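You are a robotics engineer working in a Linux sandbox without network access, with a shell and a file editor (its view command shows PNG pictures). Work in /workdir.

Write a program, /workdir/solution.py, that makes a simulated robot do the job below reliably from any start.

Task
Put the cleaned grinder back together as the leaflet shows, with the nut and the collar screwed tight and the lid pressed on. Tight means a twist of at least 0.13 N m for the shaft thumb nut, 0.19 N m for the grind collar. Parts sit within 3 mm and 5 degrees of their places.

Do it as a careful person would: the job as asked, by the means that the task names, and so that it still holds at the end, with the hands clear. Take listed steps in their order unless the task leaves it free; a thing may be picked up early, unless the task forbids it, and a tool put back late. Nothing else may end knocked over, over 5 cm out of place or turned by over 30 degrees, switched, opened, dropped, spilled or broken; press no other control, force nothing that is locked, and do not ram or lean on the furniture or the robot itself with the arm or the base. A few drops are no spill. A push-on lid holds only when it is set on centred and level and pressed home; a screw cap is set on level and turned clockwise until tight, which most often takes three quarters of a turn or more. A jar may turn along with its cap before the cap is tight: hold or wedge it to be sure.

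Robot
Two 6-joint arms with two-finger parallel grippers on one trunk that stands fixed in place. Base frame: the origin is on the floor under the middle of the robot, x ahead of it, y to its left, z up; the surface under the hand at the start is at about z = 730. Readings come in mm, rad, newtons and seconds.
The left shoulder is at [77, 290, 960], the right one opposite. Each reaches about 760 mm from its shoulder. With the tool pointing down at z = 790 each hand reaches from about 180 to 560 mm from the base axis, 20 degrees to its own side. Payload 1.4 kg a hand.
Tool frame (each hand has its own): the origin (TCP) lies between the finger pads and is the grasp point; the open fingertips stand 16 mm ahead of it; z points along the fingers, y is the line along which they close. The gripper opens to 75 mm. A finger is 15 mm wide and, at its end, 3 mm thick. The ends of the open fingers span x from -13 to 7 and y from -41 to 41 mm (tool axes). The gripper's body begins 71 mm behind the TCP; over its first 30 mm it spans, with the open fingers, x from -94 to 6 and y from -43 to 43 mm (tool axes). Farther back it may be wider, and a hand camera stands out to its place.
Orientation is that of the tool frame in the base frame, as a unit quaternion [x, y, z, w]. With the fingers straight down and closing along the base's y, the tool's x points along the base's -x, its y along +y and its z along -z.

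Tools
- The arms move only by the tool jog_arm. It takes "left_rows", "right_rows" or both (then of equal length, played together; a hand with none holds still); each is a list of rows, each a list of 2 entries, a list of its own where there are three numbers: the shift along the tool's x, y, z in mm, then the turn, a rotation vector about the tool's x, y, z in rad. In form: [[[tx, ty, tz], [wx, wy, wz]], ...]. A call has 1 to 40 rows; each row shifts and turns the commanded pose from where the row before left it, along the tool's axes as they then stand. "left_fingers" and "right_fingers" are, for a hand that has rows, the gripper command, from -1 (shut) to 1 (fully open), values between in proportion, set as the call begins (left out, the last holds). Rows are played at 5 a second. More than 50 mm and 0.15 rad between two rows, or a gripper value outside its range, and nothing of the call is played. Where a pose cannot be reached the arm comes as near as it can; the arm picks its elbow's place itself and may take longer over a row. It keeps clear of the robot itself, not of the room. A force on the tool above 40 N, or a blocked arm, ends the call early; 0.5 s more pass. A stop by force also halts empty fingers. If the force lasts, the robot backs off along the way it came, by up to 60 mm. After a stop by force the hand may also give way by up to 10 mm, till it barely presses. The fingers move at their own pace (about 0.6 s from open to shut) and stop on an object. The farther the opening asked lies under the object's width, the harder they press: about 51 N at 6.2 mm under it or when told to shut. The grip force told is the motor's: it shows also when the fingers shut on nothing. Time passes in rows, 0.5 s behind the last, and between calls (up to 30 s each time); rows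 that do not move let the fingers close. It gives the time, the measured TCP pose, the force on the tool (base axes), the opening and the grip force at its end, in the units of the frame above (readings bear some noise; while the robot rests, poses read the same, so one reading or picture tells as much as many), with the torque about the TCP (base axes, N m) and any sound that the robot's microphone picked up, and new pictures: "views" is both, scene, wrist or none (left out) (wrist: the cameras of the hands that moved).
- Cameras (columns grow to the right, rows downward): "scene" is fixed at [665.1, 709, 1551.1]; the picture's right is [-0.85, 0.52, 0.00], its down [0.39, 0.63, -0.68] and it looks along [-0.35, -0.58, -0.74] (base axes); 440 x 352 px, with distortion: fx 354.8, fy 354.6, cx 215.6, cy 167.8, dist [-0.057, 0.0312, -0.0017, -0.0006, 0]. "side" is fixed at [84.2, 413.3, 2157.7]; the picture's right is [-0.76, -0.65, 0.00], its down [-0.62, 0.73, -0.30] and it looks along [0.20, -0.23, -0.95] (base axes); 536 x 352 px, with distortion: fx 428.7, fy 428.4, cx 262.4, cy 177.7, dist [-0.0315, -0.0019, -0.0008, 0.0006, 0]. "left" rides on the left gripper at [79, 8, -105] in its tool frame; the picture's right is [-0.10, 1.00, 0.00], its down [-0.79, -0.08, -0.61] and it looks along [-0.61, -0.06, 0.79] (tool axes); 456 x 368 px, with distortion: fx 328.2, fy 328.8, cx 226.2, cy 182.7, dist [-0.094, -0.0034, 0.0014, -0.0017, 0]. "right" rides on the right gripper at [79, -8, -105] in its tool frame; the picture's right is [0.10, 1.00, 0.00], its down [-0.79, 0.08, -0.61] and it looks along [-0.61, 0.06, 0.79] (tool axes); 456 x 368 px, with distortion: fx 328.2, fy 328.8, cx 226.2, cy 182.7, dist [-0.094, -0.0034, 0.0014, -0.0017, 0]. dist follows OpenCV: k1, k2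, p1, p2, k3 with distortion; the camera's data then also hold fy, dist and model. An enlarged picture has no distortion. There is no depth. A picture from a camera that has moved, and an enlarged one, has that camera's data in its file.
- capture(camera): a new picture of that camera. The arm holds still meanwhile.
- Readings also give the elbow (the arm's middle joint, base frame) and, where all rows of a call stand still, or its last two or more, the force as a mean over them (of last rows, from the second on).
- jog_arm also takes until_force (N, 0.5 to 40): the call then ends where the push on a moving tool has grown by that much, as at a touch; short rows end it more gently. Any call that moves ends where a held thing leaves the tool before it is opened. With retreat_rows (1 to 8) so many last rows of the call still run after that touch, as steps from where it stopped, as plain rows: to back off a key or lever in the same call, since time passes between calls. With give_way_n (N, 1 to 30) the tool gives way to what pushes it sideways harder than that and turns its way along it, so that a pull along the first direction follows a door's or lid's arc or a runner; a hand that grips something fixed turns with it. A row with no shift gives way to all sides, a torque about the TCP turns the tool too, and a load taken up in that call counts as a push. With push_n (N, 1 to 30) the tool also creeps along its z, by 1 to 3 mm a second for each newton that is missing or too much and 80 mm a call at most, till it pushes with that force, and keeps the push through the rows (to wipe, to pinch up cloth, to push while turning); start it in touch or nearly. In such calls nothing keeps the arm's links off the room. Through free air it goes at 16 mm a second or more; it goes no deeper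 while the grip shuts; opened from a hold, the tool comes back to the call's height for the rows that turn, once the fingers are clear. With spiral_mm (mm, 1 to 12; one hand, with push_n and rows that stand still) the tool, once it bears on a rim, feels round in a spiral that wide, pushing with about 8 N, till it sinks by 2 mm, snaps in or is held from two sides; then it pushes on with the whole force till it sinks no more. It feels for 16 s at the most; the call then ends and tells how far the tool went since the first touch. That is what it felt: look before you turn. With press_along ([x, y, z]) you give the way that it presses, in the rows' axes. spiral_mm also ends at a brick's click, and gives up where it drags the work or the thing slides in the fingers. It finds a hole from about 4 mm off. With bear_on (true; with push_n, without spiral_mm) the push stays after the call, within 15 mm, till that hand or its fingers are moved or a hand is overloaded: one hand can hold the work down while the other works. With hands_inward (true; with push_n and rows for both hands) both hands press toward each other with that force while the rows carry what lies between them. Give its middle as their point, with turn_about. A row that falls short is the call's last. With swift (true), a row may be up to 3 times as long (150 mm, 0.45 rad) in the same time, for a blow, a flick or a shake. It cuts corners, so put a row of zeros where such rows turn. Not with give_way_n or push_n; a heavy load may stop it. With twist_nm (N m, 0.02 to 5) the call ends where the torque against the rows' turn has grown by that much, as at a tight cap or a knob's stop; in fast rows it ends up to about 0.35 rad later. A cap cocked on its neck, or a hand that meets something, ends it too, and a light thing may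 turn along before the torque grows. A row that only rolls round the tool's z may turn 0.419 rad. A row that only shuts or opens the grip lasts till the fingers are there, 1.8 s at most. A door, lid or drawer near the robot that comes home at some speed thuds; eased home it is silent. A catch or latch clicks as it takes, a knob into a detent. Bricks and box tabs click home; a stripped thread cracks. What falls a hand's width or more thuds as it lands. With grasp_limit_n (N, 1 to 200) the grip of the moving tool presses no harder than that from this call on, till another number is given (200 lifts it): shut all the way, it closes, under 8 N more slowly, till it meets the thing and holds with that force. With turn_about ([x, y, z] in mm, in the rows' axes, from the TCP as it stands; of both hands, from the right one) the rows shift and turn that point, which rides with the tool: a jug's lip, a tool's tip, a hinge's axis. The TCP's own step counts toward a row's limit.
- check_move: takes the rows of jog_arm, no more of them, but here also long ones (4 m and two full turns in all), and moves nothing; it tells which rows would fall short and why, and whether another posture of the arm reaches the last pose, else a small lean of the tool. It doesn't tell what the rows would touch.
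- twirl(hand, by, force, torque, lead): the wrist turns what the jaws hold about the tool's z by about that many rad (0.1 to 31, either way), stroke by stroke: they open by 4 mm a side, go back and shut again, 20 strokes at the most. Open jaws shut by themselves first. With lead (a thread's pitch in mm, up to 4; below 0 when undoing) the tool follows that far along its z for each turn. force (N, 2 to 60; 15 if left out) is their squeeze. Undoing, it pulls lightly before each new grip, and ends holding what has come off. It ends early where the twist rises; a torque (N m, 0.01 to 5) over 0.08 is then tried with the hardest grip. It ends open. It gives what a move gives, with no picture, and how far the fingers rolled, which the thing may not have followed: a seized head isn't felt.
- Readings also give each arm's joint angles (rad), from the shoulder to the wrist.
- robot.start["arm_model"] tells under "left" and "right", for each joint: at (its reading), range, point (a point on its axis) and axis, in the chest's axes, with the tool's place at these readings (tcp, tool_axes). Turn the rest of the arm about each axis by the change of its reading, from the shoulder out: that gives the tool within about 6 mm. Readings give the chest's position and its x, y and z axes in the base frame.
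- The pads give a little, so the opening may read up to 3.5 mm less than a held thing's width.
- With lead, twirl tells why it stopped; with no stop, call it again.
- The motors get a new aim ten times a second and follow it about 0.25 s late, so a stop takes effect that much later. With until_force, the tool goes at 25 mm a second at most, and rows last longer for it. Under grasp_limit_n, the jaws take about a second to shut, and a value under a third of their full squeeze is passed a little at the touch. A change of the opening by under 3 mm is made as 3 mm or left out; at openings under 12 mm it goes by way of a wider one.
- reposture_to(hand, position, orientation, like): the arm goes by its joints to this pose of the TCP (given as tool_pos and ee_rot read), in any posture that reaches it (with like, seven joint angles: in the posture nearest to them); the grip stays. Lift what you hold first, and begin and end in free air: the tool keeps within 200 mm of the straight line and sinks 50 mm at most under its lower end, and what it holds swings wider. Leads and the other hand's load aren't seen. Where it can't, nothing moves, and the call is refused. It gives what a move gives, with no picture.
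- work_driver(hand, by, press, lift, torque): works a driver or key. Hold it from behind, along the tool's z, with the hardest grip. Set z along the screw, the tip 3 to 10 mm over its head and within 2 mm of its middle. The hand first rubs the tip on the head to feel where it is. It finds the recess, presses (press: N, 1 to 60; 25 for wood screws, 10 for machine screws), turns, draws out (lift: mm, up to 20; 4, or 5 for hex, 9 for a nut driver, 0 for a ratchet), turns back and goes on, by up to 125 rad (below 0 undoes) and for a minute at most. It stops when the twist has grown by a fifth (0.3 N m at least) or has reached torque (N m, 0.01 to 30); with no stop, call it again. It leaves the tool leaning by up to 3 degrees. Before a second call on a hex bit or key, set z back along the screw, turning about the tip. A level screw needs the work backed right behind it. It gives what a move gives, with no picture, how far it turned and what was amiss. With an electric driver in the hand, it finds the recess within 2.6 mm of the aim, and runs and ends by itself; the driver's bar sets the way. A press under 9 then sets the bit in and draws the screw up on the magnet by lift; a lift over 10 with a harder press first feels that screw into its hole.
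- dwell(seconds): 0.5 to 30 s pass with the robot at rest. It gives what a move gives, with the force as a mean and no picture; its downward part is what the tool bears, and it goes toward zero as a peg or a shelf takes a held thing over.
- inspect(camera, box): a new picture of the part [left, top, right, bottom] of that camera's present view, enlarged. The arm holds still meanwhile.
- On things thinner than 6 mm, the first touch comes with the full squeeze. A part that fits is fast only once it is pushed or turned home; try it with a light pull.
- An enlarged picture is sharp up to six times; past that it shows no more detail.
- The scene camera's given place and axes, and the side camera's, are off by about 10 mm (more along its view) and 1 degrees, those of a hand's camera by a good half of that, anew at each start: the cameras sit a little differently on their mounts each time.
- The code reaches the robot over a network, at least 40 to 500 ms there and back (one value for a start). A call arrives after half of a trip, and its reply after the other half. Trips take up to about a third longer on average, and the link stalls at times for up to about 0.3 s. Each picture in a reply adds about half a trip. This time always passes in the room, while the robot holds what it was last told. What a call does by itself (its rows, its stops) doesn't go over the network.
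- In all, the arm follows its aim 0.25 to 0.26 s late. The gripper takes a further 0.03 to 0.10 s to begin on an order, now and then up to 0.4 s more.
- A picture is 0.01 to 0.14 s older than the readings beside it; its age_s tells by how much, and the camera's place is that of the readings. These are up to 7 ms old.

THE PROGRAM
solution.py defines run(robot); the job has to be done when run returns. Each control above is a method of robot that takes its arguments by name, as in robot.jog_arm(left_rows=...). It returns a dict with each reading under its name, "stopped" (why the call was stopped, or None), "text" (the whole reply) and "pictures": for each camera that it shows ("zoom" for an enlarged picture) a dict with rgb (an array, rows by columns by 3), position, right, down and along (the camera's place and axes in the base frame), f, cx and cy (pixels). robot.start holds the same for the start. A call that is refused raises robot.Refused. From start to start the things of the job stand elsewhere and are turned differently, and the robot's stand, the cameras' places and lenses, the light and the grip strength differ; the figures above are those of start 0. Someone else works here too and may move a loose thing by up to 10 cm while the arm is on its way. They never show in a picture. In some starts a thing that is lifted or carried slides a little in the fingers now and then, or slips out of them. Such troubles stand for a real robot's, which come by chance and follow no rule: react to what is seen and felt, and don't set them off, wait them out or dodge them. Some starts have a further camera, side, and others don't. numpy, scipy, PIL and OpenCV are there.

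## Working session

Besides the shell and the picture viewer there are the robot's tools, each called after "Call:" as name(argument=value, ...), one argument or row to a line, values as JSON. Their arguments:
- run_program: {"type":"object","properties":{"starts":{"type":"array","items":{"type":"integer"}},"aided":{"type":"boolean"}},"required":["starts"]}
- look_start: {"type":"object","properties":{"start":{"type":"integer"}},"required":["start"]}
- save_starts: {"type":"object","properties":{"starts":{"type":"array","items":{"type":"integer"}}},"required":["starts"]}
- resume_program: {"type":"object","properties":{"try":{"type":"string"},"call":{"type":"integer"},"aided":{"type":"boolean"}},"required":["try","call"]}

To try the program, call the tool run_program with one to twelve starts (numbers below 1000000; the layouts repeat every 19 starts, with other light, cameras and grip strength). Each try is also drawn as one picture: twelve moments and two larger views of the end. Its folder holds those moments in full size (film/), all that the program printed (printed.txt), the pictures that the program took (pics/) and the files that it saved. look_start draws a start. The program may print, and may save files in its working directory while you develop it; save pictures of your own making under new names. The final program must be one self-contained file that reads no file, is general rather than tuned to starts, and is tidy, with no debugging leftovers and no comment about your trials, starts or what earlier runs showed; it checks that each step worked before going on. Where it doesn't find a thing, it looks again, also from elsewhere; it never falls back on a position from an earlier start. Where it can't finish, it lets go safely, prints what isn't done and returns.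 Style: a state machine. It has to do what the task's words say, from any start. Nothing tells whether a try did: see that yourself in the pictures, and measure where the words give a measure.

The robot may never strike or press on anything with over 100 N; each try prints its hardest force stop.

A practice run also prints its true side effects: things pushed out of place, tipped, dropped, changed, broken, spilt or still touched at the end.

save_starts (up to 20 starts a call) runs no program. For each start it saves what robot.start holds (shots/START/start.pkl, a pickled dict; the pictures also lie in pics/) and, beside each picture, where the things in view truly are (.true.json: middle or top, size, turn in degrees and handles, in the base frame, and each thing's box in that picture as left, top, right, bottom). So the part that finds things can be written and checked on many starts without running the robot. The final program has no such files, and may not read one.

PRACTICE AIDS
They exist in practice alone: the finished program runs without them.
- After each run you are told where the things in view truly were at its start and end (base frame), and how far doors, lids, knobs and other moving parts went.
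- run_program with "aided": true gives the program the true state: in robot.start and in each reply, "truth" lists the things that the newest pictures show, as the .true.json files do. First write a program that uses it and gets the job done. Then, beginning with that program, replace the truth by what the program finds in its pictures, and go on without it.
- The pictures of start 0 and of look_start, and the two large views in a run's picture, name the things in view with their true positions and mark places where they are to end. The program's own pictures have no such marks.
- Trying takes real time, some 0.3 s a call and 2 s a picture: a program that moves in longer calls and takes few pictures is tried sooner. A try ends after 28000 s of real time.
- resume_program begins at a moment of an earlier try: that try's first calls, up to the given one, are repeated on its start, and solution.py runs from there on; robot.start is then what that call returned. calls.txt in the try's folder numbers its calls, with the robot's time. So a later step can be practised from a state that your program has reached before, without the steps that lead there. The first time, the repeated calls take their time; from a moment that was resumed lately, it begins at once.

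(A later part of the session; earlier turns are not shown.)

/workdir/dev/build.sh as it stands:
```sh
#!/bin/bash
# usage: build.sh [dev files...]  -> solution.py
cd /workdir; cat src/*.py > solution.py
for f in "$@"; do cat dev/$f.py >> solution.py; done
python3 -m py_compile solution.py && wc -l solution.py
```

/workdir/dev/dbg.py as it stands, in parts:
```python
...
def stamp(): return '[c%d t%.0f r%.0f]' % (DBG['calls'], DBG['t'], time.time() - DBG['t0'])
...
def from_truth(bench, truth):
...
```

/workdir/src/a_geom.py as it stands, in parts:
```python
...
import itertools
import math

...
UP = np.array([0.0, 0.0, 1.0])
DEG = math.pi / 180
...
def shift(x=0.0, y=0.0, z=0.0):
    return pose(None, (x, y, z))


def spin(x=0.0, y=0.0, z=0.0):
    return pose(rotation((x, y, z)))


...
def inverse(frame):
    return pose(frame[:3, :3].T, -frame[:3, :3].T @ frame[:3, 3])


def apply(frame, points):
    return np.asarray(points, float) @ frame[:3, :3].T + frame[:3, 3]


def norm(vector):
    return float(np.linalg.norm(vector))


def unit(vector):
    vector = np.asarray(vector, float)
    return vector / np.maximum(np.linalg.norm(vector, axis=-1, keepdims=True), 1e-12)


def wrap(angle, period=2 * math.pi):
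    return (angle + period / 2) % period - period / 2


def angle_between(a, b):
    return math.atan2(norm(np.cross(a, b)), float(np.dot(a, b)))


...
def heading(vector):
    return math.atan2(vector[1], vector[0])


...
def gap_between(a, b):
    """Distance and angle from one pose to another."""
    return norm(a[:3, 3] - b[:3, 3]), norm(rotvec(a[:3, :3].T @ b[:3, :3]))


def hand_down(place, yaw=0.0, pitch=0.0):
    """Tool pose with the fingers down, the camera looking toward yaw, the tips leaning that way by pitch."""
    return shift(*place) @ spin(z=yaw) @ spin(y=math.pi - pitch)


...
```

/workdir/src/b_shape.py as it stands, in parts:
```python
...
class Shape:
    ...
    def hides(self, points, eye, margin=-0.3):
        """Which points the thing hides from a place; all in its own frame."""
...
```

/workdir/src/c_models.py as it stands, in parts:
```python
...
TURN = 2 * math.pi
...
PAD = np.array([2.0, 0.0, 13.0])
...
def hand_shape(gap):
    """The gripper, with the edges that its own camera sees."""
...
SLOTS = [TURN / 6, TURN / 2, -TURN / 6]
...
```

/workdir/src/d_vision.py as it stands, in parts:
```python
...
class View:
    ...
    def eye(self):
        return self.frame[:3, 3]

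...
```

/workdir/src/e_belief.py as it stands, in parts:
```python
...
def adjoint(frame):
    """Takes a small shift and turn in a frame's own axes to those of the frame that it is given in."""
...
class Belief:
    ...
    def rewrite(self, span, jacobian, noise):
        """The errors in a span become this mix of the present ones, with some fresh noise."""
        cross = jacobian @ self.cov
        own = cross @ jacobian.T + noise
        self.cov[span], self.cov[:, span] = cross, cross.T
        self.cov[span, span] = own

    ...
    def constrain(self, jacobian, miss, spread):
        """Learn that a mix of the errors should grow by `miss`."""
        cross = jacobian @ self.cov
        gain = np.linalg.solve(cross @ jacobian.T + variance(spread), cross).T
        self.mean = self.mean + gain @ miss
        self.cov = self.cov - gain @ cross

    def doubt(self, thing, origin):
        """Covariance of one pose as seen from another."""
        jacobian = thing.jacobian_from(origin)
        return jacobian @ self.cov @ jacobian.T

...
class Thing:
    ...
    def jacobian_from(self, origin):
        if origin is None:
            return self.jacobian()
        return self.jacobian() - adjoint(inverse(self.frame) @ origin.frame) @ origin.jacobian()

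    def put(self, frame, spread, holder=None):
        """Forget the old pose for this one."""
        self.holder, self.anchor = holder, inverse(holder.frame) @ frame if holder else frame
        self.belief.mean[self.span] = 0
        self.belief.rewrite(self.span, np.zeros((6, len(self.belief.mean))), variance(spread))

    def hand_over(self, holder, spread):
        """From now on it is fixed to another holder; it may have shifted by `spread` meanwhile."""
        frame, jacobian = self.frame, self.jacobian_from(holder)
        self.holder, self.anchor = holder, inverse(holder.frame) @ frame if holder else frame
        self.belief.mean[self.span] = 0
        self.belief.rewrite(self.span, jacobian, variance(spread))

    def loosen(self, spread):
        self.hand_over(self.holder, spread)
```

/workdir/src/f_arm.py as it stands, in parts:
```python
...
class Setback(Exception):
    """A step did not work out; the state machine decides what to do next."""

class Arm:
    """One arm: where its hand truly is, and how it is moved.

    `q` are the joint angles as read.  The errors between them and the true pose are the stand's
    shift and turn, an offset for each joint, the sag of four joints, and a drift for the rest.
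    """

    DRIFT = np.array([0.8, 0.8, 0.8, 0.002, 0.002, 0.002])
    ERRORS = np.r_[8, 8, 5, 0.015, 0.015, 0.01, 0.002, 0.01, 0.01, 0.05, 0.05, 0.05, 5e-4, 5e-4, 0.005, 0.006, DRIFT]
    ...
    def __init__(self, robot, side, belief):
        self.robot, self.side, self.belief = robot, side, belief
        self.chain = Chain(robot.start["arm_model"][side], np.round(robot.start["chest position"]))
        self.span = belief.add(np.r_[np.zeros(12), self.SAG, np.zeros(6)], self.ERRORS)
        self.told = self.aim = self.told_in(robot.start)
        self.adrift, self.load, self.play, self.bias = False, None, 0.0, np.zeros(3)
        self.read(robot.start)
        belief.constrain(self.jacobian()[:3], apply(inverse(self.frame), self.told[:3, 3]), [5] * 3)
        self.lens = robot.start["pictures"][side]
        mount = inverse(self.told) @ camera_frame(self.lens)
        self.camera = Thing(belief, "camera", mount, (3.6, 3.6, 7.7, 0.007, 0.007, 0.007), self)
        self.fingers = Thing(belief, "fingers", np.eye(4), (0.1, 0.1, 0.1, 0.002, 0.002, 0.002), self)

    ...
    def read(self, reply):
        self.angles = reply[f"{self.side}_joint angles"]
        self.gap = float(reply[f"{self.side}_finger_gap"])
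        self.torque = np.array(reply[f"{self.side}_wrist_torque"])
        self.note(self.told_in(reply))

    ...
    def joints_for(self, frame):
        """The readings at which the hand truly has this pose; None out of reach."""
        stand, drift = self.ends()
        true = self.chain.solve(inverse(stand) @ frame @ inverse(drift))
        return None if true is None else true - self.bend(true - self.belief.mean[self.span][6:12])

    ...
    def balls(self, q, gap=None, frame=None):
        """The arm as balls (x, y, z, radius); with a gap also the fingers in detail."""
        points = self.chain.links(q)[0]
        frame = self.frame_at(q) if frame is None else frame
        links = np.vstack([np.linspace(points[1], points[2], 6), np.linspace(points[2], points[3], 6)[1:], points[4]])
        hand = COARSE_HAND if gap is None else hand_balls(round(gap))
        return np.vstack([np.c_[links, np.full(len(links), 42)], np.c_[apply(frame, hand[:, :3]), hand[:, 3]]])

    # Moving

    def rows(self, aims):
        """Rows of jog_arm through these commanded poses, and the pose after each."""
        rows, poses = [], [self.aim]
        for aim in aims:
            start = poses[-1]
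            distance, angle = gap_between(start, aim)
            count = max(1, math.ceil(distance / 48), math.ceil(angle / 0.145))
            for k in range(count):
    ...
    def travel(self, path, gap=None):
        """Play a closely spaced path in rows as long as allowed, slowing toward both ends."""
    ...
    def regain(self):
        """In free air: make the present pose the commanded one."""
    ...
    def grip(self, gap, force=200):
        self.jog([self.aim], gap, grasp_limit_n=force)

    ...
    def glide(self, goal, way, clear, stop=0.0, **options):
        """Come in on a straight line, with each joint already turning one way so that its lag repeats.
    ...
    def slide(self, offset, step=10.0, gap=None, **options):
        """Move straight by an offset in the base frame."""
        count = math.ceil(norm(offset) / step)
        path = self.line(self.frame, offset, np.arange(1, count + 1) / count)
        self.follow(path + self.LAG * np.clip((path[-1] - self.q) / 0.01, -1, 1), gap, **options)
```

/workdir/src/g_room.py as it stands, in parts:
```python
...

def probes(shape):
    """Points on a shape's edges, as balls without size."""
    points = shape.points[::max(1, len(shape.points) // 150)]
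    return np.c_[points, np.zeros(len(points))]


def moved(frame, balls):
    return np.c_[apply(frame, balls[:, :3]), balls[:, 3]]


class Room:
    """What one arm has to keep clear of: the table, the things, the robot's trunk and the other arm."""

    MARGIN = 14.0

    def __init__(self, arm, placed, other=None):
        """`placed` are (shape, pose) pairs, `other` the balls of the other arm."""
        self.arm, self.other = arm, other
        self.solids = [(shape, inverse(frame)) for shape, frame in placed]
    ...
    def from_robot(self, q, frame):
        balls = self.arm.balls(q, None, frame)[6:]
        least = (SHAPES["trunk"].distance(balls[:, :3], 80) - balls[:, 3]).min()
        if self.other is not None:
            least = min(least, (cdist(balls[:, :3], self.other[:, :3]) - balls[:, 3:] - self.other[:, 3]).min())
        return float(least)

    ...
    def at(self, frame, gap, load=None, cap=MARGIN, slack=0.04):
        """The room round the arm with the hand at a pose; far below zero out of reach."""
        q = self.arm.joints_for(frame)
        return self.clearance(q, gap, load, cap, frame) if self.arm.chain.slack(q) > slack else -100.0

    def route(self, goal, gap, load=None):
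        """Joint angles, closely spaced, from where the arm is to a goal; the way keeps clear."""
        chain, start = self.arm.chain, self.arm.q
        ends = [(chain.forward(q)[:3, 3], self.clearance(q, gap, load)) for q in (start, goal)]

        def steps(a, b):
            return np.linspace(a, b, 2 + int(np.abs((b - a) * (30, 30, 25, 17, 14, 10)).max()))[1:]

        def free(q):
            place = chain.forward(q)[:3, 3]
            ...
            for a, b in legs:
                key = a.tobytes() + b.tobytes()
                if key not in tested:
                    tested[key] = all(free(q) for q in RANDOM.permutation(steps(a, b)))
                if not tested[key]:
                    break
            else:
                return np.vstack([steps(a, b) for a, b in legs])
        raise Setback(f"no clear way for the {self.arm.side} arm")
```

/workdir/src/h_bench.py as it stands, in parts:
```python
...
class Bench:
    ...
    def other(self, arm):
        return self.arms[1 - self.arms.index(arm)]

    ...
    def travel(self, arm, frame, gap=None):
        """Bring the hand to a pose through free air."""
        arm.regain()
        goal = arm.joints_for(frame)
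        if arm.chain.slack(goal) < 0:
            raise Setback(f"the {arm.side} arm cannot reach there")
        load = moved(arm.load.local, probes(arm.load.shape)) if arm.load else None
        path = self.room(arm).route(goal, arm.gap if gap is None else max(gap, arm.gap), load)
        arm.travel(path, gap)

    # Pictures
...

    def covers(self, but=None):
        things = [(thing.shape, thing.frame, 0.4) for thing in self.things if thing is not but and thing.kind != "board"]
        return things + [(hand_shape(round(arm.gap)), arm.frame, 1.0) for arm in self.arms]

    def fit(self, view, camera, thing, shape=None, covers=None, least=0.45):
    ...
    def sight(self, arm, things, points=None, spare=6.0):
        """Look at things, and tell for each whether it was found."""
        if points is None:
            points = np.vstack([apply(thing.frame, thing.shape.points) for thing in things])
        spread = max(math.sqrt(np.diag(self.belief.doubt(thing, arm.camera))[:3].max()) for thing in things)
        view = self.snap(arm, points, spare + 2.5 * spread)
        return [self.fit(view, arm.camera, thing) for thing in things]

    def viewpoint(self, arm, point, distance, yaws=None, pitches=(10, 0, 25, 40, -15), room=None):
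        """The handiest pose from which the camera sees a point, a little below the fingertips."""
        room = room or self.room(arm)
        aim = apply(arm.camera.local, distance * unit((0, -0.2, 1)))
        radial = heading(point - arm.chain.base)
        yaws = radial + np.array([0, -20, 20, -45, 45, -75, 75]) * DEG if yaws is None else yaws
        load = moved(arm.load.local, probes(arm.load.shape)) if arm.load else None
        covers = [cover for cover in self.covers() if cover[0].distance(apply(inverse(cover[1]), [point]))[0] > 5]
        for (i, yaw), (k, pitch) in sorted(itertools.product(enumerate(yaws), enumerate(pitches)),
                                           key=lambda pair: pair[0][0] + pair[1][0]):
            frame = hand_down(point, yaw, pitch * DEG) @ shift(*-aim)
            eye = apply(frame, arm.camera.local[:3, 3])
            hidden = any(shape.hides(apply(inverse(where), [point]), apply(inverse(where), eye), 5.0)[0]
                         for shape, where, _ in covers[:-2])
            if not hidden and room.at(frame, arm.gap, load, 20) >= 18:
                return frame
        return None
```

Call:
run_program(
  starts=[11,6],
  aided=true,
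)

```text
start 11: the program ran to its end; ended at 40 s after 28 calls; force stops 0; side effects: none; picture: runs/015_start11/film.png
truly, at the start (base frame, mm): blue grinder body middle [377.0, -5.0, 827.0], turned -90.0 degrees; catch cup middle [352.0, 194.0, 769.0], turned -95.0 degrees; grinder chute middle [494.0, -8.0, 757.0], turned 177.0 degrees; brass sweeper middle [221.0, 369.0, 741.0], turned 139.0 degrees; cone burr middle [314.0, 322.0, 748.0], turned -79.0 degrees; white spacer middle [380.0, 370.0, 750.0], turned -90.0 degrees; carrier spring middle [339.0, 262.0, 747.0], turned -48.0 degrees; carrier spring middle [455.0, 119.0, 747.0], turned 48.0 degrees; carrier spring middle [389.0, 141.0, 747.0], turned -172.0 degrees; red burr carrier middle [482.0, 179.0, 752.0], turned -169.0 degrees; ring burr middle [492.0, 410.0, 751.0], turned -111.0 degrees; orange bean guard middle [227.0, -267.0, 751.0], turned 127.0 degrees; blue hopper middle [357.0, -307.0, 758.0], turned -165.0 degrees; rubber bellows middle [435.0, -216.0, 759.0], turned 87.0 degrees; shaft thumb nut middle [222.0, 292.0, 736.0], turned -46.0 degrees; grind collar middle [328.0, -134.0, 762.0], turned -72.0 degrees
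truly, at the end (base frame, mm): blue grinder body middle [310.0, -15.0, 827.0], turned -97.0 degrees; catch cup middle [352.0, 194.0, 769.0], turned -95.0 degrees; grinder chute middle [494.0, -8.0, 757.0], turned 177.0 degrees; brass sweeper middle [221.0, 369.0, 741.0], turned 139.0 degrees; cone burr middle [314.0, 322.0, 748.0], turned -79.0 degrees; white spacer middle [380.0, 370.0, 750.0], turned -90.0 degrees; carrier spring middle [339.0, 262.0, 747.0], turned -48.0 degrees; carrier spring middle [455.0, 119.0, 747.0], turned 48.0 degrees; carrier spring middle [389.0, 141.0, 747.0], turned -172.0 degrees; red burr carrier middle [482.0, 179.0, 752.0], turned -169.0 degrees; ring burr middle [492.0, 410.0, 751.0], turned -111.0 degrees; orange bean guard middle [227.0, -267.0, 751.0], turned 127.0 degrees; blue hopper middle [357.0, -307.0, 758.0], turned -165.0 degrees; rubber bellows middle [435.0, -216.0, 759.0], turned 87.0 degrees; shaft thumb nut middle [222.0, 292.0, 736.0], turned -46.0 degrees; grind collar middle [328.0, -134.0, 762.0], turned -72.0 degrees
   pic1 l fingers 0.91/189 moved(cam) [ 1.9 -3.7  0.3] 
   pic2 r fingers 0.89/189 moved(cam) [-0.8 -0.9 -3.7] 
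   pic3 r body 0.79/1847 moved(cam) [6.1 8.3 5.8] err [-1.4  3.1 -0. ] tilt 0.0/0
   pic4 r body 0.79/1480 moved(cam) [ 2.4 -0.2 -0.4] err [-2.3  3.2 -0. ] tilt 0.0/0
room 7.437504918390193 pitch 20.000000000000007 R 462.1119885915101 closing dir in body [ 0.63 -0.78  0.  ]
   pic5 r body 0.70/885 moved(cam) [-0.8  0.7 -0.5] err [-2.3  3.2 -0. ] tilt 0.0/0
miss [ 0.34 -0.39 -0.48]
gap 7.7 [c9 t15 r10]
   pic6 r body 0.74/965 moved(cam) [ 0.2 -0.4 -0.5] err [-2.6  3.  -0.1] tilt 0.1/0
   pic7 r body 0.76/970 moved(cam) [0.  0.2 0.2] err [-2.4  2.1  1.7] tilt 0.1/0
30 rise [ 0.13 -0.63  1.56] turn [-1.36  1.62 -0.03] F [0.91, 0.19, -10.62] slip [-0.17 -0.19  0.02 -1.34  1.64 -0.17]
   pic8 r body 0.55/1031 moved(cam) [-0.2 -0.   0.6] err [-2.2  1.   3.1] tilt 0.5/1
60 rise [-4.44 -9.02  3.56] turn [-4.63  4.88 -0.59] F [-0.5, -2.95, -19.32] slip [-0.63 -0.39 -0.28 -4.12  4.84 -1.6 ]
   pic9 r body 0.58/1063 moved(cam) [ 0.3  0.6 -0.9] err [-2.6  2.9  5.6] tilt 1.0/1
75 rise [ -7.95 -11.59   4.5 ] turn [-6.31  6.68 -0.53] F [-3.14, -3.24, -23.56] slip [-0.02 -0.3   0.68 -5.62  6.22 -6.45]
   pic10 r body 0.76/1095 moved(cam) [-0.3 -0.5  1.4] err [-1.7  2.6  3.4] tilt 0.9/1
90 rise [-5.47 -8.73 13.98] turn [-6.65  7.07 -0.42] F [-2.53, -1.92, -24.92] slip [-0.93 -0.7  -0.48 -6.3   7.1  -7.04]
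   pic11 r body 0.77/1092 moved(cam) [-0.  0. -0.] err [-1.8  3.   3.9] tilt 1.0/1
105 rise [-4.58 -6.56 30.6 ] turn [-6.65  6.98 -0.3 ] F [-3.49, -3.35, -24.67] slip [-0.94 -0.68 -0.47 -6.34  7.16 -7.04]
   pic12 shot
moved [-64.96  -5.98  34.14]
down [-67.36 -13.38  -0.26]
   pic13 r body 0.72/1050 moved(cam) [ 0.1 -0.6 -0.6] err [-1.7  3.8  0.5] tilt 0.4/0
   pic14 r body 0.60/653 moved(cam) [-2.1 -5.  -8.3] err [ 0.6  5.9 -2.6] tilt 2.6/0
[c28 t40 r42]

start 6: the program ran to its end; ended at 51 s after 32 calls; force stops 0; side effects: none; picture: runs/015_start6/film.png
truly, at the start (base frame, mm): blue grinder body middle [536.0, -187.0, 822.0], turned -54.0 degrees; catch cup middle [344.0, 59.0, 769.0], turned 174.0 degrees; grinder chute middle [236.0, -113.0, 750.0], turned -88.0 degrees; brass sweeper middle [287.0, 251.0, 746.0], turned -81.0 degrees; cone burr middle [232.0, 196.0, 745.0], turned -6.0 degrees; white spacer middle [380.0, 270.0, 750.0], turned -90.0 degrees; carrier spring middle [446.0, 70.0, 747.0], turned 45.0 degrees; carrier spring middle [358.0, 0.0, 747.0], turned 41.0 degrees; red burr carrier middle [410.0, 166.0, 752.0], turned -17.0 degrees; ring burr middle [529.0, 235.0, 751.0], turned 44.0 degrees; orange bean guard middle [282.0, -363.0, 755.0], turned -144.0 degrees; blue hopper middle [349.0, -457.0, 758.0], turned -18.0 degrees; rubber bellows middle [458.0, -341.0, 759.0], turned 171.0 degrees; shaft thumb nut middle [286.0, 396.0, 736.0], turned -26.0 degrees; grind collar middle [358.0, -198.0, 762.0], turned -76.0 degrees; walnut bellows lid middle [525.0, -449.0, 749.0], turned -94.0 degrees
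truly, at the end (base frame, mm): blue grinder body middle [397.0, -162.0, 840.0], turned -39.0 degrees; catch cup middle [344.0, 59.0, 769.0], turned 174.0 degrees; grinder chute middle [236.0, -113.0, 750.0], turned -88.0 degrees; brass sweeper middle [287.0, 251.0, 746.0], turned -81.0 degrees; cone burr middle [232.0, 196.0, 745.0], turned -6.0 degrees; white spacer middle [380.0, 270.0, 750.0], turned -90.0 degrees; carrier spring middle [446.0, 70.0, 747.0], turned 45.0 degrees; red burr carrier middle [410.0, 166.0, 752.0], turned -17.0 degrees; ring burr middle [529.0, 235.0, 751.0], turned 44.0 degrees; orange bean guard middle [282.0, -363.0, 755.0], turned -144.0 degrees; blue hopper middle [349.0, -457.0, 758.0], turned -18.0 degrees; rubber bellows middle [458.0, -341.0, 759.0], turned 171.0 degrees; shaft thumb nut middle [286.0, 396.0, 736.0], turned -26.0 degrees; grind collar middle [266.0, -201.0, 762.0], turned -89.0 degrees; walnut bellows lid middle [525.0, -449.0, 749.0], turned -94.0 degrees; grinder parts board middle [400.0, -105.0, 749.0], turned -90.0 degrees
   pic1 l fingers 0.93/180 moved(cam) [ -0.9  -0.1 -14.5] 
   pic2 r fingers 0.89/206 moved(cam) [-1.   0.8 13.8] 
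   pic3 r body 0.70/1337 moved(cam) [ 6.9 -2.2  7.8] err [3.9 2.7 0.4] tilt 3.0/4
   pic4 r body 0.69/1210 moved(cam) [-0.6 -1.6 -0.6] err [ 1.9  1.7 -0.2] tilt 3.7/4
room 7.3499271890229 pitch 29.999999999999996 R 525.1568385607866 closing dir in body [-0.37 -0.93  0.02]
   pic5 r body 0.63/810 moved(cam) [-1.7  0.  -0.7] err [ 1.3  2.1 -0.2] tilt 3.5/4
miss [ 0.46  0.32 -1.57]
gap 7.6 [c9 t16 r10]
   pic6 r body 0.71/908 moved(cam) [-0.5  0.4 -0.2] err [1.6 1.6 0.1] tilt 3.3/4
   pic7 r body 0.72/925 moved(cam) [-0.   0.1  0.2] err [0.7 0.3 1.3] tilt 3.3/4
30 rise [-0.88 -0.22  1.3 ] turn [-0.52  1.37  0.22] F [-0.48, 0.4, -12.1] slip [-0.18  0.07 -0.01  0.43  1.44  0.08]
   pic8 r body 0.73/946 moved(cam) [-0.  -0.   0.5] err [0.5 0.4 3. ] tilt 3.1/4
60 rise [-1.05 -0.2   3.62] turn [-1.42  4.53  0.23] F [1.16, 0.16, -15.98] slip [-0.63  0.22 -0.19  1.53  4.64  0.04]
   pic9 r body 0.73/990 moved(cam) [-0.  -0.   0.6] err [0.8 1.3 3.7] tilt 1.1/2
75 rise [-6.06 -1.1   9.18] turn [-1.84  6.67  0.  ] F [0.72, -0.19, -18.03] slip [-1.19  0.42 -0.43  2.98  8.64  0.48]
   pic10 r body 0.72/1021 moved(cam) [-0.1 -0.2  1. ] err [ 1.1 -0.1  4.1] tilt 2.1/2
90 rise [-13.76  -1.86  16.35] turn [-1.93  9.32  0.12] F [-2.21, -0.62, -19.49] slip [-2.01  0.75 -0.91  5.07 13.73  2.3 ]
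   pic11 r body 0.71/1060 moved(cam) [-0.1 -0.3  1. ] err [1.6 0.7 3.6] tilt 3.9/3
105 rise [-22.25  -3.85  20.95] turn [-2.74 12.36  0.12] F [-2.89, -0.76, -21.54] slip [-2.82  1.09 -1.48  6.82 18.36  2.23]
   pic12 r body 0.72/1105 moved(cam) [ 0.  -0.4  0.9] err [2.4 0.5 3.8] tilt 5.4/5
120 rise [-24.93  -4.59  24.88] turn [-3.42 14.86  0.14] F [-6.04, -1.95, -24.31] slip [-3.48  1.3  -2.11  8.24 22.1   2.16]
   pic13 r body 0.73/1127 moved(cam) [-0.  -0.1  0.3] err [1.6 0.4 4.1] tilt 7.0/6
135 rise [-18.52  -2.56  42.35] turn [-3.28 14.46  0.06] F [-3.7, -1.36, -24.2] slip [-3.73  1.39 -2.36  8.59 23.24  1.91]
   pic14 shot
moved [-173.37   -7.51   68.85]
down [-136.57   17.99   21.15]
   pic15 r body FAIL moved(cam) [0. 0. 0.] err [ 37.4  19.  -10.3] tilt 26.1/9
   pic16 r body FAIL moved(cam) [0. 0. 0.] err [ 42.3   1.7 -14.7] tilt 26.1/10
[c32 t50 r71]
```

```bash
cd /workdir; python3 - <<'E'
p='/workdir/src/h_bench.py'; s=open(p).read()
i=s.index("    def viewpoint(")
s=s[:i]+'''    def showing(self, points, eye, but=None, hands=()):
        """The share of these points that no thing and none of these hands hides from a place."""
        hidden = np.zeros(len(points), bool)
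        for shape, frame, margin in self.covers(but, hands):
            back = inverse(frame)
            hidden[~hidden] = shape.hides(apply(back, points[~hidden]), apply(back, eye), margin)
        return 1 - hidden.mean()

    def viewpoint(self, arm, point, distances, merit, pitches=(15, 0, 30, 42, -15)):
        """The best clear pose with the camera on a point, a little below the fingertips; merit(eye) is 0 to 1."""
        room, radial = self.room(arm), heading(point - arm.chain.base)
        choices = sorted((0.12 * i + 0.04 * k + 0.1 * abs(yaw), distance, pitch, radial + yaw)
                         for i, distance in enumerate(distances) for k, pitch in enumerate(pitches)
                         for yaw in np.arange(-90, 91, 15) * DEG)
        best, most = None, -0.3
        for cost, distance, pitch, yaw in choices:
            if 1 - cost <= most:
                break
            frame = hand_down(point, yaw, pitch * DEG) @ shift(*-apply(arm.camera.local, distance * unit((0, -0.2, 1))))
            if room.at(frame, arm.gap, arm.load_balls(), 25) >= 24:
                worth = merit(apply(frame, arm.camera.local[:3, 3]))
                if worth > 0.2 and worth - cost > most:
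                    best, most = frame, worth - cost
        return best

    def visit(self, arm, thing, distances=(190, 250, 330)):
        """Go where a thing shows well, and look at it."""
        points = apply(thing.frame, probes(thing.shape)[::4, :3])
        frame = self.viewpoint(arm, thing.middle, distances, lambda eye: self.showing(points, eye, thing))
        if frame is None:
            return None
        self.travel(arm, frame)
        return self.sight(arm, [thing])[0]

    def park(self, arm):
        side = np.sign(arm.chain.base[1])
        self.travel(arm, hand_down(arm.chain.base * (1, 1, 0) + (300, 130 * side, 1000), 0.4 * side, 15 * DEG))
'''
s=s.replace('''    def covers(self, but=None):
        things = [(thing.shape, thing.frame, 0.4) for thing in self.things if thing is not but and thing.kind != "board"]
        return things + [(hand_shape(round(arm.gap)), arm.frame, 1.0) for arm in self.arms]
''','''    def covers(self, but=None, hands=None):
        """What may hide a thing, as (shape, pose, margin)."""
        things = [(thing.shape, thing.frame, 0.3) for thing in self.things if thing is not but and thing.kind != "board"]
        return things + [(hand_shape(round(arm.gap)), arm.frame, 0.8) for arm in (self.arms if hands is None else hands)]
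''')
s=s.replace('''        load = moved(arm.load.local, probes(arm.load.shape)) if arm.load else None
        path = self.room(arm).route(goal, arm.gap if gap is None else max(gap, arm.gap), load)
        arm.travel(path, gap)
''','''        wide = arm.gap if gap is None else max(gap, arm.gap)
        if self.room(arm).from_robot(goal, frame) < min(20, self.room(arm, alone=True).from_robot(goal, frame)):
            self.park(self.other(arm))
        path = self.room(arm).route(goal, wide, arm.load_balls())
        if path is None and not self.parked(self.other(arm)):
            self.park(self.other(arm))
            path = self.room(arm).route(goal, wide, arm.load_balls())
        if path is None:
            raise Setback(f"no clear way for the {arm.side} arm")
        arm.travel(path, gap)

    def parked(self, arm):
        return gap_between(arm.frame, arm.home)[0] < 30

    def park(self, arm):
        arm.regain()
        path = self.room(arm).route(arm.joints_for(arm.home), arm.gap, arm.load_balls())
        if path is None:
            raise Setback(f"no clear way for the {arm.side} arm")
        arm.travel(path)
''')
i=s.rindex("    def park(")
s=s[:i].rstrip()+"\n"
open(p,'w').write(s)
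p='/workdir/src/g_room.py'; s=open(p).read()
s=s.replace('''        raise Setback(f"no clear way for the {self.arm.side} arm")''','''        return None''').replace("to a goal; the way keeps clear.","to a goal; None if no way is clear.")
i=s.index("def probes"); j=s.index("class Room")
helpers=s[i:j]; s=s[:i]+s[j:]
open(p,'w').write(s)
p='/workdir/src/f_arm.py'; s=open(p).read()
s=s.replace("class Arm:",helpers+"class Arm:")
s=s.replace('''    # Moving
''','''    def load_balls(self):
        return moved(self.load.local, probes(self.load.shape)) if self.load else None

    # Moving
''')
s=s.replace('''        self.lens = robot''','''        outward = np.sign(self.chain.base[1])
        self.home = hand_down(self.chain.base * (1, 1, 0) + (300, 130 * outward, 1000), 0.4 * outward, 15 * DEG)
        self.lens = robot''')
open(p,'w').write(s)
E
cat > src/i_skills.py <<'E'


# ---------------------------------------------------------------- taking and seating parts

@dataclass
class Recipe:
    """How a part is held and where it belongs, in the grinder body's frame."""

    width: float
    pads: tuple
    seat: tuple
    guide: float
    drop: float = 1.0
    force: float = 200
    turns: int = 24


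RECIPES = {
    "cup": Recipe(53, (48, 52), (89.9, 0, 23.1), 3, force=25),
    "chute": Recipe(21.5, (33, 30, 36), (84.7, 0, 89.4), 14, turns=1),
    "sweeper": Recipe(17.2, (10.2, 11.2), (0, 0, 129.3), 44.7, 15),
    "cone": Recipe(26, (8, 10), (0, 0, 141.3), 32.7, 10),
    "spacer": Recipe(16, (2.5, 4, 5), (0, 0, 158.3), 15.7, 6),
    "nut": Recipe(18, (7, 9), (0, 0, 162.3), 11.7),
    "spring": Recipe(9, (11, 12.5), (35, 0, 129.3), 9.4, 4, 20),
    "carrier": Recipe(58, (20, 21.5), (0, 0, 134.1), 15.4, 4, turns=3),
    "ring": Recipe(47, (17.5, 19), (0, 0, 141.0), 17.1, 7),
    "collar": Recipe(55.4, (36, 40), (0, 0, 129.3), 29),
    "guard": Recipe(12.4, (22, 26), (0, 0, 157.3), 17, 5),
    "hopper": Recipe(57, (26, 30), (0, 0, 167.3), 7),
    "bellows": Recipe(56, (26, 30), (0, 0, 197.3), 6, force=10),
    "lid": Recipe(57, (12.5, 14), (0, 0, 228.3), 7),
}
CHUTE_GRIP = -14.0


@dataclass
class Grasp:
    """A way to take a part: the hand's pose in the part's frame, and how far the fingers open for it."""

    arm: Arm
    local: np.ndarray
    opening: float
    cost: float


def way_out(frame):
    """The direction nearest to straight up in which open fingers leave what is between them."""
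    return unit(UP - frame[2, 1] * frame[:3, 1])


class Fitter(Bench):
    """The hands' skills."""

    HOVER = 45.0

    def seats(self, part):
        """The poses, in the body's frame, in which a part is in its place."""
        recipe = RECIPES[part.kind]
        places = [recipe.seat]
        if part.kind == "spring":
            places = [apply(spin(z=slot), recipe.seat) for slot in SLOTS]
            others = [thing.local[:3, 3] for thing in self.things if thing.holder is self.body and thing is not part]
            places = [place for place in places if all(norm(place - other) > 10 for other in others)]
        first = SLOTS[0] if part.kind == "carrier" else 0
        return [shift(*place) @ spin(z=first + k * TURN / recipe.turns) for place in places for k in range(recipe.turns)]

    def best_seat(self, arm, part, local, room):
        """For a hand that holds a part so: (cost, seat, height of letting go), or None."""
        recipe, body = RECIPES[part.kind], self.body.frame
        choices = []
        for seat in self.seats(part):
            q = arm.joints_for(body @ seat @ local)
            if arm.chain.slack(q) > 0.05:
                choices.append((0.5 * abs(q[5]) + 0.5 * abs(q[4] - math.pi / 2), len(choices), seat))
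        best = None
        for cost, _, seat in sorted(choices):
            if best and cost > best[0]:
                break
            for drop in np.arange(0, recipe.drop + 0.1, max(1, recipe.drop / 4)):
                heights = (drop, drop + 8, recipe.guide + 4)
                space = min(room.at(body @ seat @ shift(z=h) @ local, recipe.width + 5, cap=3) for h in heights)
                if space < -recipe.drop:
                    break
                total = cost + 0.3 * (3 - space) + 0.05 * drop
                if space > 0.7 and (not best or total < best[0]):
                    if room.at(body @ seat @ shift(z=recipe.guide + 8 + arm.RUN_UP) @ local, recipe.width + 5) > 7:
                        best = total, seat, drop
                if space >= 3:
                    break
        return best

    def grasps(self, arm, part):
        """Ways of taking a part that the arm can reach, as (cost, key, pose in the part's frame), cheapest first."""
        recipe, frame, found = RECIPES[part.kind], part.frame, []
        along = CHUTE_GRIP if part.kind == "chute" else 0
        yaws = (0, math.pi) if part.kind == "chute" else np.arange(24) * TURN / 24
        for (k, pad), yaw, pitch in itertools.product(enumerate(recipe.pads), yaws, range(-45, 70, 5)):
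            local = hand_down((along, 0, pad), yaw, pitch * DEG) @ shift(*-PAD)
            if (frame @ local)[2, 2] < -0.45:
                q = arm.joints_for(frame @ local)
                slack = arm.chain.slack(q)
                if slack > 0.05:
                    cost = 0.5 * k + abs(pitch - 15) / 25 + 0.3 * abs(q[5]) + 4 * max(0, 0.2 - slack)
                    found.append((cost, (pad, pitch, round(wrap(yaw, TURN / recipe.turns), 2)), local))
        return sorted(found, key=lambda item: item[0])

    def plan_grasp(self, part, arms, onward):
        """The best way to take a part; onward(arm, local) is the cost of what follows, None if it cannot be done."""
        recipe, frame, best = RECIPES[part.kind], part.frame, None
        for arm in arms:
            room, costs = self.room(arm, alone=True), {}
            for cost, key, local in self.grasps(arm, part):
                if best and cost > best.cost:
                    break
                if key in costs and costs[key] is None:
                    continue
                goal = frame @ local
                for extra, spare in ((0, 14), (0.5, 7)):
                    opening = min(75, recipe.width + spare)
                    space = room.at(goal, opening, cap=4)
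                    if space > 0.5:
                        space = min(space, *(room.at(shift(*(h * way_out(goal))) @ goal, opening, cap=4)
                                             for h in (10, 25, self.HOVER, self.HOVER + 10)))
                    if space > 0.5:
                        if key not in costs:
                            costs[key] = onward(arm, local)
                        if costs[key] is not None:
                            total = cost + extra + 0.25 * (4 - space) + costs[key]
                            if not best or total < best.cost:
                                best = Grasp(arm, local, opening, total)
                    if space > 1.5 or space < -6:
                        break
        return best

    def plan_for_seat(self, part, arms=None):
        rooms = {arm: self.room(arm, [part], alone=True) for arm in self.arms}

        def onward(arm, local):
            best = self.best_seat(arm, part, local, rooms[arm])
            return best and best[0]

        return self.plan_grasp(part, arms or self.arms, onward)

    def take(self, part, grasp):
        """Pick a part up from where it lies."""
        arm, recipe = grasp.arm, RECIPES[part.kind]
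        goal = part.frame @ grasp.local
        self.travel(arm, shift(*(self.HOVER * way_out(goal))) @ goal, grasp.opening)
        if not self.sight(arm, [part])[0]:
            raise Setback(f"the {part.kind} is not where it was")
        grasp = self.plan_for_seat(part, [arm])
        goal = part.frame @ grasp.local
        way = way_out(goal)
        if gap_between(arm.frame, shift(*(self.HOVER * way)) @ goal)[1] > 0.1:
            self.travel(arm, shift(*(self.HOVER * way)) @ goal, grasp.opening)
        clear = (apply(part.frame, part.shape.points) @ way).max() - apply(goal, PAD) @ way + 9
        if recipe.width < 30:
            arm.bias += 0.8 * arm.glide(goal, way, clear, clear, gap=grasp.opening)
            self.sight(arm, [part])
        for _ in range(3):
            miss = arm.glide(part.frame @ grasp.local, way, clear, gap=grasp.opening)
            print("   take miss", miss)
            if norm(miss) < 1.2 + 0.02 * recipe.width:
                break
            arm.bias += 0.8 * miss
        arm.grip(0, recipe.force)
        print("   gap", arm.gap)
        if abs(arm.gap - recipe.width + 1) > 4:
            raise Setback(f"the fingers missed the {part.kind}")
        self.hold(arm, part)
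        arm.slide(30 * way)

    def hold(self, arm, part):
        """The fingers have shut on a part: it has come to their middle."""
        arm.load = part
        part.hand_over(arm, (0.4, 0.4, 0.3, 0.025, 0.025, 0.03))
        pad = apply(inverse(part.local), PAD)
        axis = np.array([CHUTE_GRIP if part.kind == "chute" else 0, 0, pad[2]])
        across = np.r_[part.local[1, :3], 0, 0, 0]
        self.belief.rewrite(part.span, np.eye(len(self.belief.mean))[part.span], 9 * np.outer(across, across))
        jacobian = np.array([part.local[1, :3] @ adjoint(shift(*-axis))[:3], np.r_[0, 0, 0, np.cross(UP, across[:3])]])
        self.belief.constrain(jacobian @ part.jacobian_from(arm), -np.array([apply(part.local, axis)[1], part.local[1, 2]]),
                              (0.15, 0.01))

    def post_watcher(self, arm, part):
        """Bring the other hand's camera where it sees a held part from the side.  Returns that arm, or None."""
        watcher, middle = self.other(arm), part.middle
        points = apply(part.frame, probes(part.shape)[::3, :3])

        def merit(eye):
            angle = angle_between(eye - middle, arm.camera.frame[:3, 3] - middle)
            return min(1, 1.3 * self.showing(points, eye, part, [arm])) * min(1, math.sin(angle) / 0.75)

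        local = apply(inverse(watcher.camera.frame), middle)
        if (150 < local[2] < 340 and angle_between(local, (0, -0.2, 1)) < 0.25 and merit(watcher.camera.frame[:3, 3]) > 0.7
                and self.room(watcher).from_robot(watcher.q, watcher.frame) > 18):
            return watcher
        frame = self.viewpoint(watcher, middle, (250, 300, 350), merit, (25, 35, 12, 45))
        if frame is None:
            return None
        self.travel(watcher, frame, 75)
        return watcher

    def compare(self, arm, part):
        """Look at a part and the body in one picture.  Tells whether the part was found."""
        seat = apply(self.body.frame, RECIPES[part.kind].seat if part.kind in ("cup", "chute") else (0, 0, 135))
        around = seat + 42 * np.array([(1, 0, 0), (-1, 0, 0), (0, 1, 0), (0, -1, 0), (0, 0, -0.4)])
        return self.sight(arm, [self.body, part], np.vstack([apply(part.frame, part.shape.points), around]), 3)[1]

    def offset(self, part, seat):
        """A part's place relative to a seat, and its tilt."""
        relative = inverse(self.body.frame @ seat) @ part.frame
        return relative[:3, 3], angle_between(relative[:3, 2], UP)

    def insert(self, arm, part):
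        """Bring a held part down into its place."""
        recipe, clear = RECIPES[part.kind], RECIPES[part.kind].guide + 4
        best = self.best_seat(arm, part, inverse(part.local), self.room(arm, alone=True))
        if not best:
            raise Setback(f"the {part.kind} cannot be seated as it is held")
        _, seat, drop = best

        def goal():
            return self.body.frame @ seat @ inverse(part.local)

        way = self.body.frame[:3, 2]
        self.travel(arm, shift(*((clear + arm.RUN_UP) * way)) @ goal())
        if not self.compare(arm, part):
            raise Setback(f"the {part.kind} is not in the fingers as it was")
        watcher = self.post_watcher(arm, part)
        for _ in range(3):
            arm.bias += 0.8 * arm.glide(goal(), way, clear, clear)
            for camera in filter(None, (arm, watcher)):
                self.compare(camera, part)
            print("   hover", self.offset(part, seat), "bias", arm.bias, "sd", np.sqrt(np.diag(self.belief.doubt(part, self.body))))
            miss = arm.glide(goal(), way, clear, drop)
            print("   insert miss", miss, "drop", drop)
            part.loosen((0.5, 0.5, 1.5, 0.04, 0.04, 0.03))
            for camera in filter(None, (arm, watcher)):
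                self.compare(camera, part)
            place, tilt = self.offset(part, seat)
            print("   down", place, tilt)
            if place[2] < max(drop + 2, recipe.guide - 5):
                return seat
        raise Setback(f"the {part.kind} does not go in")

    def let_go(self, arm, part, way, rise):
        arm.grip(RECIPES[part.kind].width + 7)
        arm.load = None
        arm.slide(rise * way)
E
sed -i 's/^import math$/import math\nfrom dataclasses import dataclass/' src/a_geom.py
cat > dev/e_asm.py <<'E'

def setup(robot):
    b = Fitter(robot); T = from_truth(b, robot.start['truth']); b.body = T['body'][0]
    return b, T
def do(b, part):
    t = time.time(); g = b.plan_for_seat(part)
    print('==', part.kind, stamp(), 'plan %.1fs' % (time.time() - t), g and (g.arm.side, round(g.cost, 2), g.opening, 'pitch %.0f' % (angle_between(g.local[:3, 2], -UP) / DEG), 'pad', apply(g.local, PAD)))
    b.take(part, g); arm = g.arm
    b.sight(arm, [part])
    seat = b.insert(arm, part)
    b.let_go(arm, part, b.body.frame[:3, 2], RECIPES[part.kind].guide + 25)
    part.put(b.body.frame @ seat, (1, 1, 2, .04, .04, .3), b.body)
    b.compare(arm, part); b.compare(b.other(arm), part); print('   seated', b.offset(part, seat))
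def work(robot):
    b, T = setup(robot); L, R = b.arms
    b.park(R); b.visit(L, b.body, (260, 330))
    for k in ('cup', 'sweeper', 'cone', 'spacer'):
        if k in T:
            try: do(b, T[k][0])
            except Setback as e: print('SETBACK', e); break
E
dev/build.sh dbg e_common e_asm; grep -A17 -e "--- start 7$" -e "--- start 14$" truth_all.txt | cut -c1-90
```

```text
1619 solution.py
--- start 7
  blue grinder body    [313, -20, 827] [110, 180, 174] yaw -91 tilt 0 [740, 914] 
  blue hopper          [266, -391, 758] [57, 57, 36] yaw 19 tilt 0 [740, 776] 
  brass sweeper        [211, 424, 736] [39, 39, 12] yaw 117 tilt 0 [730, 742] 
  carrier spring       [279, 237, 747] [9, 9, 14] yaw 149 tilt 0 [740, 754] 
  carrier spring       [391, 110, 747] [9, 9, 14] yaw 26 tilt 0 [740, 754] 
  carrier spring       [417, 77, 747] [9, 9, 14] yaw -23 tilt 0 [740, 754] 
  catch cup            [318, 86, 769] [53, 53, 58] yaw -47 tilt 0 [740, 798] 
  cone burr            [363, 276, 748] [30, 30, 17] yaw -31 tilt 0 [740, 757] 
  grind collar         [280, -165, 762] [87, 87, 45] yaw 176 tilt 0 [740, 785] 
  grinder chute        [207, 203, 757] [22, 50, 40] yaw 138 tilt 23 [729, 785] 
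  orange bean guard    [182, -314, 755] [43, 43, 30] yaw -90 tilt 0 [740, 770] 
  red burr carrier     [349, 179, 752] [73, 67, 24] yaw -88 tilt 0 [740, 764] 
  ring burr            [348, 426, 741] [47, 47, 22] yaw -57 tilt 0 [730, 752] 
  rubber bellows       [420, -240, 759] [56, 56, 38] yaw -74 tilt 0 [740, 778] 
  shaft thumb nut      [422, 291, 746] [18, 18, 12] yaw -173 tilt 0 [740, 752] 
  white spacer         [325, 355, 750] [16, 16, 4] yaw -91 tilt 0 [748, 752] 
--- start 8
--
--- start 14
  blue grinder body    [321, 93, 827] [110, 180, 174] yaw -110 tilt 0 [740, 914] 
  blue hopper          [268, -306, 758] [57, 57, 36] yaw 19 tilt 0 [740, 776] 
  brass sweeper        [373, 574, 736] [39, 39, 12] yaw -82 tilt 0 [730, 742] 
  carrier spring       [365, 222, 747] [9, 9, 14] yaw -23 tilt 0 [740, 754] 
  carrier spring       [372, 356, 747] [9, 9, 14] yaw 131 tilt 0 [740, 754] 
  carrier spring       [463, 154, 747] [9, 9, 14] yaw -176 tilt 0 [740, 754] 
  catch cup            [300, 225, 769] [53, 53, 58] yaw -90 tilt 0 [740, 798] 
  cone burr            [566, 379, 746] [30, 30, 17] yaw -89 tilt 38 [730, 762] 
  grind collar         [315, -55, 762] [87, 87, 45] yaw -90 tilt 0 [740, 785] 
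  grinder chute        [243, 271, 757] [22, 50, 40] yaw 176 tilt 23 [729, 785] 
  orange bean guard    [268, -219, 755] [43, 43, 30] yaw -137 tilt 0 [740, 770] 
  red burr carrier     [505, 250, 752] [73, 67, 24] yaw -104 tilt 0 [740, 764] 
  ring burr            [454, 391, 751] [47, 47, 22] yaw 36 tilt 0 [740, 762] 
  rubber bellows       [417, -61, 759] [56, 56, 38] yaw 146 tilt 0 [740, 778] 
  shaft thumb nut      [441, 501, 746] [18, 18, 12] yaw -114 tilt 0 [740, 752] 
  white spacer         [380, 470, 750] [16, 16, 4] yaw -90 tilt 0 [748, 752] 
--- start 15
```

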